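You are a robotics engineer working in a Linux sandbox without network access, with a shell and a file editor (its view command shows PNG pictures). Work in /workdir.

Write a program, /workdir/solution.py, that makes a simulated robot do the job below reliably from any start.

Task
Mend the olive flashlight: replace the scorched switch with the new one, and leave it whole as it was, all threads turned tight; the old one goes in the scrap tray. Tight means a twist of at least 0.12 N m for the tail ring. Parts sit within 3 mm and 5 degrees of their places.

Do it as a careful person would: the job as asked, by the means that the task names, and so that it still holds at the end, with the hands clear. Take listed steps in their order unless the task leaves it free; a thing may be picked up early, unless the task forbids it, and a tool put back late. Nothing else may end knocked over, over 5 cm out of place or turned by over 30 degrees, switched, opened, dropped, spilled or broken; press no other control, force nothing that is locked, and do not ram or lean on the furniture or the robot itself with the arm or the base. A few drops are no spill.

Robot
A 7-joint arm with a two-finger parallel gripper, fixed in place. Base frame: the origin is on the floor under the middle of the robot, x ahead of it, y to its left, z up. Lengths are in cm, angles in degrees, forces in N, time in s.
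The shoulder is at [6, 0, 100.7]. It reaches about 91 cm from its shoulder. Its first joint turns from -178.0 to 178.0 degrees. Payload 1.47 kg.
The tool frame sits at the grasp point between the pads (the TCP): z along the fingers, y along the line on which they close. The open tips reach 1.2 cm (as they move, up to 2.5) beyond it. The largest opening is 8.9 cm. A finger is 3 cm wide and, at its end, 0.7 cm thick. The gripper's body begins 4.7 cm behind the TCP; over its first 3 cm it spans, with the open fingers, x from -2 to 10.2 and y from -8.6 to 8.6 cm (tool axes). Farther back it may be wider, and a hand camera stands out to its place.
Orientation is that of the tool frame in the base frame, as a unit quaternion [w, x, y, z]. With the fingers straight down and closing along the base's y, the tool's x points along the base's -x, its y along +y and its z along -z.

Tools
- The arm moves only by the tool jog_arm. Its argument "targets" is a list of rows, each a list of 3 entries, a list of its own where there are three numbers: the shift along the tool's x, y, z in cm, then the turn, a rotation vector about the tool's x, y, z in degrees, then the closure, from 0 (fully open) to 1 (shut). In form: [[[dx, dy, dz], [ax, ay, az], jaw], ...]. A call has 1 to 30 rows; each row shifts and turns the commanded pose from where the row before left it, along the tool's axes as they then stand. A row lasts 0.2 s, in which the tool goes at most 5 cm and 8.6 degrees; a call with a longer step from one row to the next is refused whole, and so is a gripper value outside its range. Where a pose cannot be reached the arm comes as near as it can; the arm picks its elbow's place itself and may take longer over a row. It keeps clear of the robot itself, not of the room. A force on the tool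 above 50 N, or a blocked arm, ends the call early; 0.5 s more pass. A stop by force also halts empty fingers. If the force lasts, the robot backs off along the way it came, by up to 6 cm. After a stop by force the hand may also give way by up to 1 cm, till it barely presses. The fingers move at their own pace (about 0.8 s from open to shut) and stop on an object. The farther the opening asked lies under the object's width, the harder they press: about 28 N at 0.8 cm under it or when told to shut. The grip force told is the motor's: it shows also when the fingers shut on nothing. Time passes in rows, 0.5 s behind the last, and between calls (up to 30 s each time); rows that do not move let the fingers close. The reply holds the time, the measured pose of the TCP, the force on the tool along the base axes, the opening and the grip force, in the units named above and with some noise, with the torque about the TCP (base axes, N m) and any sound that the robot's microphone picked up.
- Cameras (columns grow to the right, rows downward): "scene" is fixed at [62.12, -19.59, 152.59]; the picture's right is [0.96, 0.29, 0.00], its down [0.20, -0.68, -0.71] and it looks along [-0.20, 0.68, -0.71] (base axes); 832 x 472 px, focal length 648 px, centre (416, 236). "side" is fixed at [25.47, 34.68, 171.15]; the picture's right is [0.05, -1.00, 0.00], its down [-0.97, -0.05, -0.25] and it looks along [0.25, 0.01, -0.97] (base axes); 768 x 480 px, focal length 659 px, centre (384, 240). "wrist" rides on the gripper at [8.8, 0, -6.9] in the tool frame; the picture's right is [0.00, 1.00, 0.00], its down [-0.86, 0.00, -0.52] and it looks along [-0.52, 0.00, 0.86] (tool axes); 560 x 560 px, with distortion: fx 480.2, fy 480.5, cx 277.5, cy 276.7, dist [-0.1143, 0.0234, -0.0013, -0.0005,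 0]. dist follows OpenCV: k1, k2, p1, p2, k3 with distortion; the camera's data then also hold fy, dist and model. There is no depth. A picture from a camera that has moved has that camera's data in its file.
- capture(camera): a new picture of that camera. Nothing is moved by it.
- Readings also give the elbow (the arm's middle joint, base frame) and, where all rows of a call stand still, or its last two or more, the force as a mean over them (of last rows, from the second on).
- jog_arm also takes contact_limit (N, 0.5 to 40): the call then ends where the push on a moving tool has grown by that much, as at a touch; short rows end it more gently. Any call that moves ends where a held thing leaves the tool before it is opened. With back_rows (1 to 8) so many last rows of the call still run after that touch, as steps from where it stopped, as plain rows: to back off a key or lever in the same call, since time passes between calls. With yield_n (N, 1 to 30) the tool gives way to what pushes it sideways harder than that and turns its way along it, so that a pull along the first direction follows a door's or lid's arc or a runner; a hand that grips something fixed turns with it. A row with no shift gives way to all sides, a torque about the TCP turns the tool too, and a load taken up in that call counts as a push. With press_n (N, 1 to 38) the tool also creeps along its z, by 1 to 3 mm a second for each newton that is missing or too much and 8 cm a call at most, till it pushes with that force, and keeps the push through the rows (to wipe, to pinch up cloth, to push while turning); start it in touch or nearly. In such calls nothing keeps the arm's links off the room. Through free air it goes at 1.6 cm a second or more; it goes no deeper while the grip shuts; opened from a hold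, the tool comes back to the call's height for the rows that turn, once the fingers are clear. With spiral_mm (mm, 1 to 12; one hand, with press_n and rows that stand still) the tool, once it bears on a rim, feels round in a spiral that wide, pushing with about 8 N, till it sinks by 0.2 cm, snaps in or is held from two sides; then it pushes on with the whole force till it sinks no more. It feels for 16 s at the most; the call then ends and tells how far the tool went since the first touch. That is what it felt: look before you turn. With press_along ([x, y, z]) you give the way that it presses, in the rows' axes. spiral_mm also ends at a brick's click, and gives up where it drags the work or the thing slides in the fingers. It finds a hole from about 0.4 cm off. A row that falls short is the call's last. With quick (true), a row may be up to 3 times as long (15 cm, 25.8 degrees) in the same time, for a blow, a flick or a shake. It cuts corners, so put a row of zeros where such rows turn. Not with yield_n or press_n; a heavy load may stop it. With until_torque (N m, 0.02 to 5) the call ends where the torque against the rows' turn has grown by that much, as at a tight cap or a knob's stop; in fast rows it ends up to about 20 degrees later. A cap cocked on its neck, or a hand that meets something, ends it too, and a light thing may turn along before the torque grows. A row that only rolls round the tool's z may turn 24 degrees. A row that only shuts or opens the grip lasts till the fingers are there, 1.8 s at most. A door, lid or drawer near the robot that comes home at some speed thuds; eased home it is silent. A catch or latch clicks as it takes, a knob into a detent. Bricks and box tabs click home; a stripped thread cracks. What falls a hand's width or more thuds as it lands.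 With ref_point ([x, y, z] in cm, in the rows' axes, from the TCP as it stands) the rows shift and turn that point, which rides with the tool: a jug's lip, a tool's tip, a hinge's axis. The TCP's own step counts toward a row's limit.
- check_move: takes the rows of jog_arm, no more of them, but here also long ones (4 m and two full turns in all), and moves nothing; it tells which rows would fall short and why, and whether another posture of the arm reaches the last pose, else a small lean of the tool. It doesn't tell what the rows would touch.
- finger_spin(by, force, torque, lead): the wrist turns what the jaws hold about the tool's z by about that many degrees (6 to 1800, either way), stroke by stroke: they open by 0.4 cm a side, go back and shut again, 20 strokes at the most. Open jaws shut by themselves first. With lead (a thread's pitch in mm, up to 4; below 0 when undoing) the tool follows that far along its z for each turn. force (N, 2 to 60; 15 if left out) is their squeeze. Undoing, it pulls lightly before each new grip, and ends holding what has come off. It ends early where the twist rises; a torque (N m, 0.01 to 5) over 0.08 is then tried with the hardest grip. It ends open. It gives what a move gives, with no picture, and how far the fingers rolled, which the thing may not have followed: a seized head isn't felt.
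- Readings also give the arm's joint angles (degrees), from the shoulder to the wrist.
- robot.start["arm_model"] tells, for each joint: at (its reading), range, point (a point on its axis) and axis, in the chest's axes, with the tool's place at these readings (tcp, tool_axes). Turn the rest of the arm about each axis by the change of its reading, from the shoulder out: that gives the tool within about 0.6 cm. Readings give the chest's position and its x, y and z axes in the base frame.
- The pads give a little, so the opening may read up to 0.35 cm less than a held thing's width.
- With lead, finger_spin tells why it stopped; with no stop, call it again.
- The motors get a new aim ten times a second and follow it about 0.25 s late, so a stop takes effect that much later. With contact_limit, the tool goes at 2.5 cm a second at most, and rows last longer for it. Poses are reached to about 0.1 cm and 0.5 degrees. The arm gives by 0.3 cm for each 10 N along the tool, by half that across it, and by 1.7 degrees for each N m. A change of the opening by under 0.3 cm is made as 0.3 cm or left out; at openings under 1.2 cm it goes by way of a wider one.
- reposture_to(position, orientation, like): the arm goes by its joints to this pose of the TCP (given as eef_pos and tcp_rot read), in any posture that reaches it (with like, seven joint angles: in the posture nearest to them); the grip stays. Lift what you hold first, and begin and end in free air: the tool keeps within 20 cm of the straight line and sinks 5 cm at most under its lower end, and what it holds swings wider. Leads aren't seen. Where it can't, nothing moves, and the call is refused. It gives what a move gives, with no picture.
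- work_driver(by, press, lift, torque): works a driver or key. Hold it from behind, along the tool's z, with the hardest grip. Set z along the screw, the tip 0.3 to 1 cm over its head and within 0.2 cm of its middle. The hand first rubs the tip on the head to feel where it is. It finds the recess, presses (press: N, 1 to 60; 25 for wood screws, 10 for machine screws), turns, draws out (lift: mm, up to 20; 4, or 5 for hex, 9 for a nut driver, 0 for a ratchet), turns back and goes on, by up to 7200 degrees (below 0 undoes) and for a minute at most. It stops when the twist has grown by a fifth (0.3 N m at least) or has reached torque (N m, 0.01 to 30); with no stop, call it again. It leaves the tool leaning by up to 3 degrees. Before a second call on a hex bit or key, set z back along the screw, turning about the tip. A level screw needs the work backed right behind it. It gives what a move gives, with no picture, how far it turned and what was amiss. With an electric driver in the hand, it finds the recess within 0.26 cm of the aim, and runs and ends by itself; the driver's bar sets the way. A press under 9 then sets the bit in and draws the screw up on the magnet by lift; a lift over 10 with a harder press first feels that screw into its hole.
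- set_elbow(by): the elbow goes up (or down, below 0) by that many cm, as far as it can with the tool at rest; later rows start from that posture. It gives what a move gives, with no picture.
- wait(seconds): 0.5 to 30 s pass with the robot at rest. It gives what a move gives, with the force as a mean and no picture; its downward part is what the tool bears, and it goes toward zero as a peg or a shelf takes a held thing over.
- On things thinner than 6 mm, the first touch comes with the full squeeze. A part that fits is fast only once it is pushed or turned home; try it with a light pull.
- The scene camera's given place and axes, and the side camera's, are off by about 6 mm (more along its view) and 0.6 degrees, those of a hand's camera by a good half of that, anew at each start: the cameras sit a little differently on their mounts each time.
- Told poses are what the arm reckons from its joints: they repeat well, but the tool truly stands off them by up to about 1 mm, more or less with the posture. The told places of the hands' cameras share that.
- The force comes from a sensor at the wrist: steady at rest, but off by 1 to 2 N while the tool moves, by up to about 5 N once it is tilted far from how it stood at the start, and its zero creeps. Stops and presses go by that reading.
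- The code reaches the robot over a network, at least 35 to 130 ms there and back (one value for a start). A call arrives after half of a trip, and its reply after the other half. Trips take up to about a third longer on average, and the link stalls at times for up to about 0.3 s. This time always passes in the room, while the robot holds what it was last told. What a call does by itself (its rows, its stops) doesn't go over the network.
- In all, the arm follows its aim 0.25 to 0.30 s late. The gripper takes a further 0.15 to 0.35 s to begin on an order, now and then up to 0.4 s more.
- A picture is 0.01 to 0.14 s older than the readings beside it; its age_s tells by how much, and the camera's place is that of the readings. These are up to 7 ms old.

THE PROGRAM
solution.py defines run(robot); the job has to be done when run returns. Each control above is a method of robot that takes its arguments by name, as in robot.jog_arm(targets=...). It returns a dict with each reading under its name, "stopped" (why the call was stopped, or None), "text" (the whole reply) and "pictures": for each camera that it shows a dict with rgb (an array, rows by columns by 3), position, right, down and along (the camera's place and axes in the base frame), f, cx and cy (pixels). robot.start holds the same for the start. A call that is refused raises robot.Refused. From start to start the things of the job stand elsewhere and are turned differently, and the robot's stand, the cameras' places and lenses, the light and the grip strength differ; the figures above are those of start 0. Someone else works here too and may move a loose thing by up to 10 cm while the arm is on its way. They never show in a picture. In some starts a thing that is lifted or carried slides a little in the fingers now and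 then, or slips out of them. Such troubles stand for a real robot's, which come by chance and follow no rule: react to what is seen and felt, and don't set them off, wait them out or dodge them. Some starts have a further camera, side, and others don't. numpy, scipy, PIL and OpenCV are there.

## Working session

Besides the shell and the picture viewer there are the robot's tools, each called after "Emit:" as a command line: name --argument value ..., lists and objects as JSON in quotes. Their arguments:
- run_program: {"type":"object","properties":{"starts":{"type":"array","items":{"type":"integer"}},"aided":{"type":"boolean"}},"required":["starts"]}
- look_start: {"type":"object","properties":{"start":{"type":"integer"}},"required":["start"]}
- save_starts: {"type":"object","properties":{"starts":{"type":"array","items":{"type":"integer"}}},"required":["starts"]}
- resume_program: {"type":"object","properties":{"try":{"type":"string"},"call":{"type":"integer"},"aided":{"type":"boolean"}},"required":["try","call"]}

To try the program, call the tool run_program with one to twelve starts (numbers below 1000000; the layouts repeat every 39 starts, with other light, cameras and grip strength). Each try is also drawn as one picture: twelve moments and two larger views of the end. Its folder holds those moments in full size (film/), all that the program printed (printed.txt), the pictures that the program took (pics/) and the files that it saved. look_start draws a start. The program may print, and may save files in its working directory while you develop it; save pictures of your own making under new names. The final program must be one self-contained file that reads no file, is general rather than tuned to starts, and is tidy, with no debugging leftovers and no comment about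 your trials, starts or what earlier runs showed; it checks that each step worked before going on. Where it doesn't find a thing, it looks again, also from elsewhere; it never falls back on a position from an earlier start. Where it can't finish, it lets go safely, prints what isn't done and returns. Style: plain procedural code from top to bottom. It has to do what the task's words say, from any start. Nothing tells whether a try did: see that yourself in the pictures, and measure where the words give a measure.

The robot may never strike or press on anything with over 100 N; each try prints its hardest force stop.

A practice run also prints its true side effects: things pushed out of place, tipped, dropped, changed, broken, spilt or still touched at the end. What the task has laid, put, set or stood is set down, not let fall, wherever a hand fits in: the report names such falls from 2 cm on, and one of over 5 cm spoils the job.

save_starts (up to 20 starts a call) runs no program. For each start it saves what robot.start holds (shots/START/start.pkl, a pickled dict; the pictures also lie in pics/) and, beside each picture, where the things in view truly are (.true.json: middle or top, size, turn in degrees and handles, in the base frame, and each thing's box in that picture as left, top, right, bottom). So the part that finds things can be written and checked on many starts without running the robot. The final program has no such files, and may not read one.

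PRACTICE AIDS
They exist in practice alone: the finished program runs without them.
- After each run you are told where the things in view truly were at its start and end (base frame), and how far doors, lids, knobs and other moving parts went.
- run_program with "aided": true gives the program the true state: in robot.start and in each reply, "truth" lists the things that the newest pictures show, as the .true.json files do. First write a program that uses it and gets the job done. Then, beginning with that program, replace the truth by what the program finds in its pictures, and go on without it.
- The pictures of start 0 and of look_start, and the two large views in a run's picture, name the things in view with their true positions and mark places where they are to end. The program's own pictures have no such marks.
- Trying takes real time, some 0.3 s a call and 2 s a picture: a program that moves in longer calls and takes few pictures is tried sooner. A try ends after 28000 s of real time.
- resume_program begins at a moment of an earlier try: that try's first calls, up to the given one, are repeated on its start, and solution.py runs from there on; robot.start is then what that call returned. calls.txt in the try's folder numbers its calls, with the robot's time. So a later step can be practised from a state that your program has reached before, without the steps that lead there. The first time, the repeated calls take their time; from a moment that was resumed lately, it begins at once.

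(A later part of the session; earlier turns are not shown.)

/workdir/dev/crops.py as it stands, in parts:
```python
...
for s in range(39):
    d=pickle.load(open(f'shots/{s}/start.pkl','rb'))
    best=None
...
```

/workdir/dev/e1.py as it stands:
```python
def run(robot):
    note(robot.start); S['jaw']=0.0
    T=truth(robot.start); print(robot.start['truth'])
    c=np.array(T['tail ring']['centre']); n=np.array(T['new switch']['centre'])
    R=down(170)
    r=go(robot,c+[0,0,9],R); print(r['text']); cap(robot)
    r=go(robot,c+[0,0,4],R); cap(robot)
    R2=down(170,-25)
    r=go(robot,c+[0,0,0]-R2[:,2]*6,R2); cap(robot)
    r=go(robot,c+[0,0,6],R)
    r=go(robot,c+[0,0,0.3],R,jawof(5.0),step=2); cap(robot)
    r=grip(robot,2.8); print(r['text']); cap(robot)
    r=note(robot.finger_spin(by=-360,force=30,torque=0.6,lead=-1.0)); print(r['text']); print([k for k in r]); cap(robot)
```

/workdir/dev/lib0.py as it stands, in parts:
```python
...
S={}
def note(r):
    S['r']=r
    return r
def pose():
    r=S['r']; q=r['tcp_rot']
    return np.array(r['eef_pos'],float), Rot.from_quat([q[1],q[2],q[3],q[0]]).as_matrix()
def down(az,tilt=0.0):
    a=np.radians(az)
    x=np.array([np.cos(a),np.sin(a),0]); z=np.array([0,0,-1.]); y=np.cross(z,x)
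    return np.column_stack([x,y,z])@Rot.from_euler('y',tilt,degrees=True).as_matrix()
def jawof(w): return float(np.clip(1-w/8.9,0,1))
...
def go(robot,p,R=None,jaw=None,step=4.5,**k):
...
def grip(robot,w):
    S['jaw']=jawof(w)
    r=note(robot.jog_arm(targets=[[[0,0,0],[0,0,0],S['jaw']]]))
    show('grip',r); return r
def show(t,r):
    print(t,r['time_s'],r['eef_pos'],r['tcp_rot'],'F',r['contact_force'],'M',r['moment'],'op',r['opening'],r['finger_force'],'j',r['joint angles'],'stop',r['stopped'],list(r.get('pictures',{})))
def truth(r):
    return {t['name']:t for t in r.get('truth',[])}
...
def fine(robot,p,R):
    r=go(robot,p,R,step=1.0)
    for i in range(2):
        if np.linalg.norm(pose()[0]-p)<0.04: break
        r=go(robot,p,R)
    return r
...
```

View /workdir/dev/s.jpg

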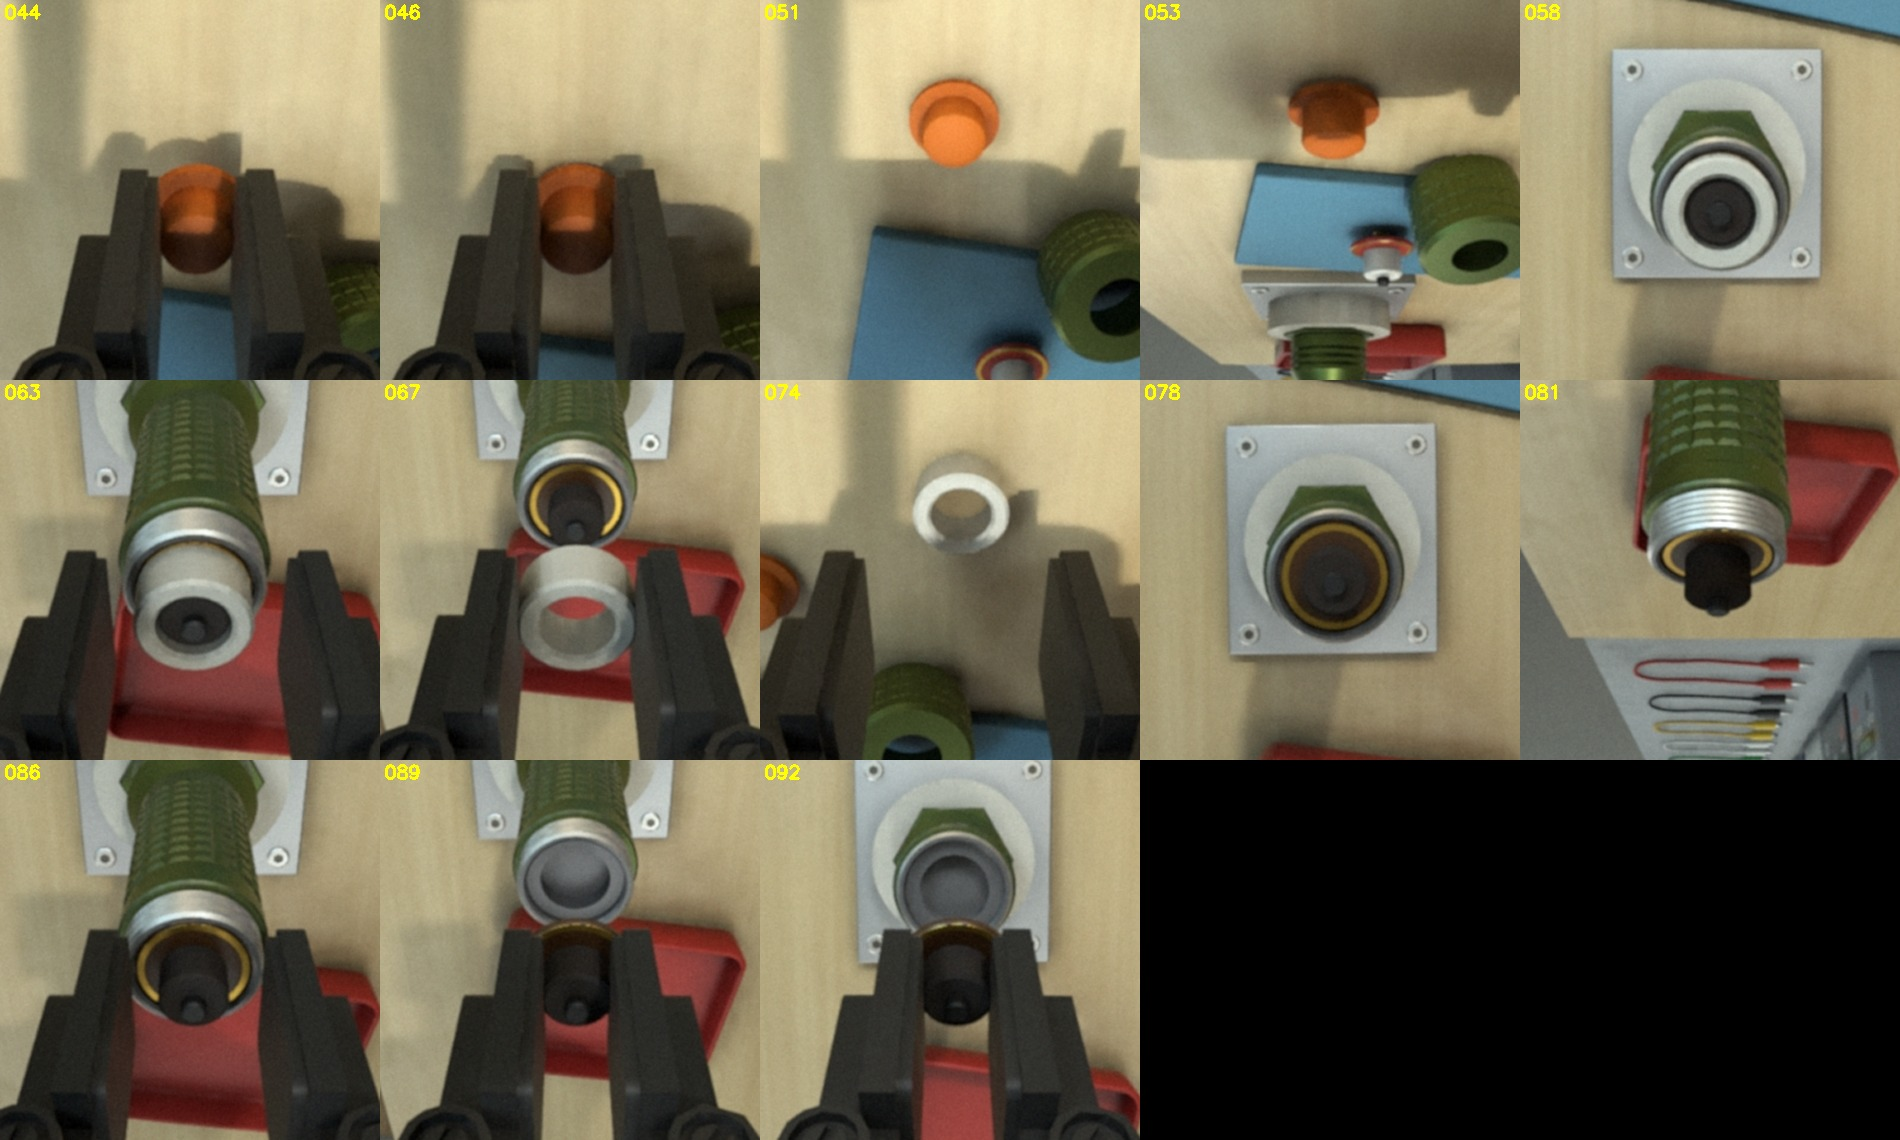

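```bash
cd /workdir; cat > dev/hand.py <<'E'
import pickle,cv2,numpy as np,json,glob
from scipy.spatial.transform import Rotation as Rot
def proj(p,P):
    d=np.atleast_2d(P)-p['position']; z=d@p['along']
    return np.c_[p['cx']+p['f']*(d@p['right'])/z,p['cy']+p['f']*(d@p['down'])/z]
res=[]
for s in range(39):
    d=pickle.load(open(f'shots/{s}/start.pkl','rb'))
    q=d['tcp_rot']; R=Rot.from_quat(q[1:]+q[:1]).as_matrix(); t=np.array(d['eef_pos'])
    p=d['pictures']['scene']
    uv=proj(p,t+np.array([[0,0,2],[0,0,-13]])@R.T)
    v=R.T@(t-p['position']); v/=np.linalg.norm(v)
    if (uv>5).all() and (uv[:,0]<800).all(): res.append((s,v,uv))
for s,v,uv in res: print(s,np.round(v,2))
ims=[]
for s,v,uv in sorted(res,key=lambda a:-abs(a[1][1]))[:3]+sorted(res,key=lambda a:-abs(a[1][0]))[:1]:
    d=pickle.load(open(f'shots/{s}/start.pkl','rb'))
    q=d['tcp_rot']; R=Rot.from_quat(q[1:]+q[:1]).as_matrix(); t=np.array(d['eef_pos']); p=d['pictures']['scene']
    ax=0 if abs(v[1])>abs(v[0]) else 1
    g=np.arange(-14,14,0.06); Z=np.arange(-20,5,0.06)
    A,B=np.meshgrid(g,Z); P=np.zeros(A.shape+(3,)); P[...,ax]=A; P[...,2]=B
    u=proj(p,t+P.reshape(-1,3)@R.T).reshape(A.shape+(2,)).astype('f4')
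    im=cv2.remap(p['rgb'][:,:,::-1],u[...,0],u[...,1],cv2.INTER_CUBIC); im=np.clip(im*1.6,0,255).astype('u1')
    for k in range(-12,13,4): x=int((k+14)/0.06); cv2.line(im,(x,0),(x,999),(0,255,0),1); cv2.putText(im,str(k),(x,12),0,0.4,(0,255,255))
    for k in range(-16,5,4): y=int((k+20)/0.06); cv2.line(im,(0,y),(999,y),(0,255,0),1); cv2.putText(im,str(k),(0,y),0,0.4,(0,255,255))
    cv2.putText(im,f'{s} ax{ax} {np.round(v,2)}',(30,400),0,0.5,(0,255,255)); ims.append(im)
cv2.imwrite('dev/s.jpg',np.hstack(ims))
# layout in bench frame
for s in range(39):
    T={}
    for f in glob.glob(f'shots/{s}/pics/*.true.json'):
        for t in json.load(open(f))['things']: T[t['name']]=t
    c=np.array(T['tail ring']['centre'][:2]); a=np.radians(T['tail ring']['yaw']); M=np.array([[np.cos(a),np.sin(a)],[-np.sin(a),np.cos(a)]])
    print(s,np.round(M@(np.array(T['new switch']['centre'][:2])-c),1),np.round(M@(np.array(T['scrap']['top'][:2])-c),1),np.round(M@-c),end=' | ')
a=np.radians(-45); M=np.array([[np.cos(a),np.sin(a)],[-np.sin(a),np.cos(a)]])
for n,p in dict(bottle=(74.9,41.7),beaker=(75.6,52.4),dial=(70,61.4),fan=(86.3,41),iron=(58.2,75.3),spool=(45,73.9),brush=(35,79.6),mat=(46.1,49.5)).items(): print(n,np.round(M@(np.array(p)-[51.3,38.6]),1))
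E
python3 dev/hand.py
```

```text
1 [0.25 0.71 0.66]
2 [0.67 0.4  0.62]
3 [-0.73 -0.48  0.49]
8 [0.61 0.6  0.52]
14 [-0.38 -0.76  0.53]
15 [0.17 0.72 0.67]
18 [0.51 0.28 0.81]
20 [0.3  0.42 0.86]
26 [0.74 0.1  0.66]
27 [-0.09  0.78  0.62]
28 [0.28 0.73 0.62]
33 [-0.7  -0.36  0.62]
0 [-12.9   2. ] [14.4  2. ] [ -9. -64.] | 1 [-11.   -6.2] [11.6 -3.4] [-24. -58.] | 2 [7.3 1.5] [15.4  0.3] [-14. -59.] | 3 [-15.   13.2] [12.   2.7] [ -9. -69.] | 4 [ 7.7 11.8] [13.6  0.1] [-14. -63.] | 5 [ 0.5 -7.8] [12.2 -2.1] [ -4. -68.] | 6 [-23.3  -1.5] [15.9  1.6] [ -9. -69.] | 7 [ 4.9 -7.1] [16.5 -3.6] [-24. -58.] | 8 [ 5.4 -8.2] [17.5 -3.5] [-24. -69.] | 9 [-16.7  -0.4] [13.4 -1.1] [ -4. -68.] | 10 [-14.1   1.8] [12.5  2.8] [-24. -69.] | 11 [-8.2 -6.6] [17.4 -0. ] [-19. -59.] | 12 [-4.8  9.6] [15.1  5.4] [ -4. -68.] | 13 [5.2 8.6] [15.6  2.9] [ -9. -64.] | 14 [-10.6  10. ] [14.   5.2] [-24. -58.] | 15 [-18.4  -0.4] [12.5  3.3] [ -4. -54.] | 16 [-21.6  -0.5] [14.2 -2.2] [-24. -64.] | 17 [-26.2  -2.5] [17.3  3. ] [ -9. -69.] | 18 [-13.4  -5.2] [16.3 -2.4] [-19. -63.] | 19 [-10.7   2.6] [17.3 -0. ] [ -9. -54.] | 20 [ 0.1 -8.1] [14.8  5.8] [-14. -69.] | 21 [-3.5  6.5] [14.4  3.1] [ -9. -58.] | 22 [-26.9  -2.8] [14.   3.7] [-14. -69.] | 23 [ 1.6 11. ] [12.4  6.6] [-24. -54.] | 24 [-15.8  -1.3] [14.7 -3. ] [ -9. -64.] | 25 [-6.1  0.3] [15.8 -0.1] [-14. -69.] | 26 [-2.6 11.8] [15.4  4.2] [ -9. -58.] | 27 [5.9 5.2] [16.1 -3.4] [ -9. -68.] | 28 [-22.1  -7.9] [15.2 -3.3] [-14. -63.] | 29 [-14.8  10.7] [13.4 -0.5] [ -9. -58.] | 30 [-10.3   3.2] [16.2 -1.2] [ -4. -59.] | 31 [-7.1  6.7] [15.   1.8] [-19. -63.] | 32 [-14.3  11. ] [12.9  5.9] [-19. -59.] | 33 [-19.   12.4] [14.6 -3.1] [ -9. -63.] | 34 [-11.5   0.8] [17.  -0.3] [-19. -69.] | 35 [-2.1 11.1] [16.3 -2. ] [ -4. -54.] | 36 [12.2 -6.2] [13.8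  7.6] [-14. -63.] | 37 [-7.7 11. ] [16.8 -0.4] [-14. -59.] | 38 [-27.2   7.9] [14.   1.1] [-19. -69.] | bottle [14.5 18.9]
beaker [ 7.4 26.9]
dial [-2.9 29.3]
fan [23.1 26.4]
iron [-21.1  30.8]
spool [-29.4  20.5]
brush [-40.5  17.5]
mat [-11.4   4. ]
```

View /workdir/dev/s.jpg

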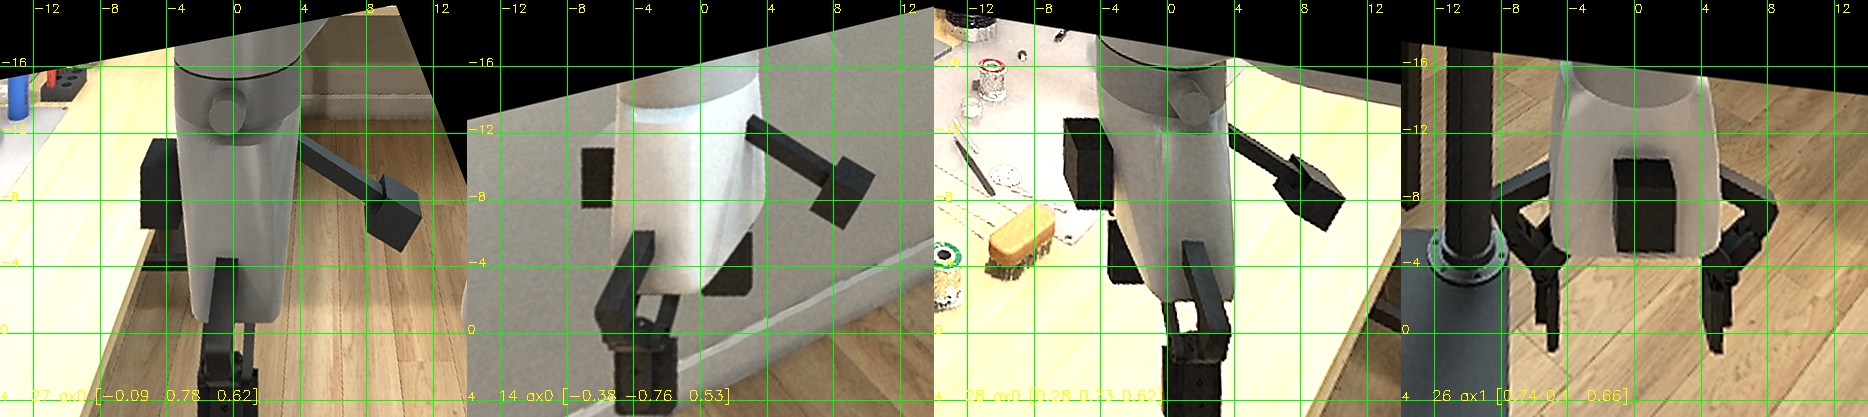

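```bash
cd /workdir; cat > dev/e6.py <<'E'
LOG=[]
def shot(robot,tag,c='wrist'):
    r=robot.capture(camera=c); p=dict(r['pictures'][c]); p['rgb']=cv2.imencode('.png',p['rgb'])[1]
    LOG.append(dict(tag=tag,pic=p,truth=r.get('truth'),pose=pose(),opening=S['r']['opening'],joints=S['r']['joint angles']))
    pickle.dump(LOG,open('log.pkl','wb'))
    S['T'].update(truth(r)); return truth(r)
def show(t,r):
    if r['stopped'] and 'changed by as much' not in r['stopped']: print('STOP',t,r['time_s'],r['eef_pos'],r['stopped'])
    for l in r['text'].split('\n'):
        if 'sound' in l or 'hear' in l: print('SND',r['time_s'],l)
def C(n): return np.array(S['T'][n]['centre'])
def inhand(robot,n,tag):
    T=shot(robot,tag+':'+n); p,R=pose()
    if n in T: print('  ',tag,n,'off',np.round(R.T@(C(n)-p),2),'tilt',T[n]['tilt'],'op',S['r']['opening'],'z',p[2],'t',S['r']['time_s'])
    else: print('  ',tag,n,'NOT SEEN op',S['r']['opening'],'t',S['r']['time_s'])
    return n in T and np.linalg.norm(C(n)-p)<4
PART={'tail ring':(0.35,5.0,2.8,2.44),'switch boot':(0.7,3.0,1.1,2.5),'switch spacer':(0.35,3.6,1.8,2.5),'scorched switch':(1.15,2.6,0.7,2.5),'new switch':(1.15,3.0,0.7,2.5)}
def pick(robot,n,az):
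    h,wo,wc,re=PART[n]; R=down(az)
    for i in range(3):
        c=C(n); z=S['T'][n]['foot_top_z'][0]+h+re
        go(robot,[c[0],c[1],max(pose()[0][2],96)],R,jawof(wo))
        go(robot,[c[0],c[1],z+3.5],R); shot(robot,'pre:'+n)
        if np.linalg.norm(C(n)-c)<0.3: break
        print('MOVED',n,c,C(n),S['T'][n]['tilt'],S['r']['time_s'])
        go(robot,[c[0],c[1],96],R)
    go(robot,[c[0],c[1],z],R,step=1,contact_limit=5); fine(robot,np.array([c[0],c[1],z]),R)
    grip(robot,wc); inhand(robot,n,'grip')
    go(robot,[c[0],c[1],z+3],R,step=1); inhand(robot,n,'lift')
    go(robot,[c[0],c[1],96],R); return inhand(robot,n,'high')
def place(robot,n,xy,foot,az,rel=True):
    h,wo,wc,re=PART[n]; R=down(az); z=foot+h+re
    go(robot,[xy[0],xy[1],96],R); 
    if not inhand(robot,n,'over'): return False
    go(robot,[xy[0],xy[1],z+2.5],R)
    if not inhand(robot,n,'low'): return False
    off=C(n)-pose()[0]
    if np.hypot(*off[:2])>0.15: xy=np.array(xy[:2])-off[:2]
    fine(robot,np.array([xy[0],xy[1],z+1.5]),R); inhand(robot,n,'aim')
    go(robot,[xy[0],xy[1],z-0.6],R,step=0.1,contact_limit=2); inhand(robot,n,'touch')
    if not rel: return True
    grip(robot,wo); go(robot,[xy[0],xy[1],z+3.5],R,step=1.5); shot(robot,'post:'+n); print('  placed',n,S['T'][n]['centre'],S['T'][n]['tilt'])
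    go(robot,[xy[0],xy[1],96],R); return True
def lost(robot,n):
    print('LOST',n); p,R=pose(); note(robot.wait(seconds=2)); go(robot,[p[0],p[1],103],R,0.0); shot(robot,'lost'); shot(robot,'lost','scene'); print(S['T'][n])
def run(robot):
    note(robot.start); S['jaw']=0.0; S['T']=truth(robot.start)
    c=C('tail ring'); a=np.radians(S['T']['tail ring']['yaw']); U=np.array([[np.cos(a),-np.sin(a)],[np.sin(a),np.cos(a)]])
    az0=np.degrees(np.arctan2(c[1],c[0]-6)); B=np.degrees(a)
    go(robot,[c[0],c[1],100],down(az0+130)); shot(robot,'top')
    for d in (120,0,-120):
        go(robot,[c[0],c[1],95],down(az0+d)); shot(robot,'cal')
    for d in (-90,0,90):
        R=down(az0+d,15); go(robot,[c[0],c[1],108],R); shot(robot,'survey')
    az=az0+90; R=down(az)
    go(robot,[c[0],c[1],96],R,jawof(5)); go(robot,[c[0],c[1],90.7],R,step=1); fine(robot,np.array([c[0],c[1],90.7]),R); grip(robot,2.8)
    for i in range(4):
        r=note(robot.finger_spin(by=-1800,force=20,torque=0.6,lead=-1.5)); print('spin',r['time_s'],r['fingers rolled'],r['strokes'],r['stopped'],r['eef_pos'],r['opening'])
        if r['stopped']: break
    S['jaw']=jawof(2.8); p,R1=pose()
    r=go(robot,p+[0,0,1.0],R1,step=0.3); print('Fz',r['contact_force'])
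    if r['contact_force'][2]<-1.5: return
    go(robot,p+[0,0,4.0],R1,step=1)
    if not inhand(robot,'tail ring','lift'): return lost(robot,'tail ring')
    nb=U.T@(C('new switch')-c)[:2]
    spots=[q for q in [(-24,-4),(-30,-4),(-36,-4),(-26,3),(-32,3),(-38,3),(-30,9)] if np.linalg.norm(np.array(q)-nb)>6.5]
    spots=[c[:2]+U@np.array(q) for q in spots]
    azp=B+180+20
    for n,s in zip(['tail ring','switch boot','switch spacer'],spots):
        if n!='tail ring':
            shot(robot,'stack')
            if not pick(robot,n,az): return lost(robot,n)
        if not place(robot,n,s,76.1,azp): return lost(robot,n)
        go(robot,[c[0],c[1],96],R)
    shot(robot,'stack')
    if not pick(robot,'scorched switch',az): return lost(robot,'scorched switch')
    if not place(robot,'scorched switch',S['T']['scrap']['top'],76.5,azp): return lost(robot,'scorched switch')
    go(robot,[c[0],c[1],96],R); shot(robot,'stack'); c=C('olive flashlight')
    d=C('new switch')-c; azn=np.degrees(np.arctan2(d[1],d[0]))+35
    if np.hypot(*d[:2])>14: azn=azp
    azn=(azn-az0+180)%360-180; azn=np.clip(azn,-160,160)+az0
    if abs(azn-az)>170: go(robot,[c[0],c[1],96],down(az0))
    for n,foot,a in [('new switch',87.9,azn),('switch spacer',88.7,azp),('switch boot',89.7,azp),('tail ring',88.4,azp)]:
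        if not pick(robot,n,a): return lost(robot,n)
        if abs(a-az)>170: go(robot,pose()[0],down(az0))
        if not place(robot,n,c,foot,az,n!='tail ring'): return lost(robot,n)
    for i in range(4):
        r=note(robot.finger_spin(by=1800,force=20,torque=0.25,lead=1.5)); print('spin',r['time_s'],r['fingers rolled'],r['strokes'],r['stopped'],r['eef_pos'],r['opening']); show('spin',r)
        if r['stopped']: break
    S['jaw']=jawof(5.4); p,R1=pose(); go(robot,p+[0,0,4.0],R1,step=1); T=shot(robot,'end'); print(T['tail ring'])
E
cat dev/lib0.py dev/e6.py > solution.py
```

```text
(no output)
```

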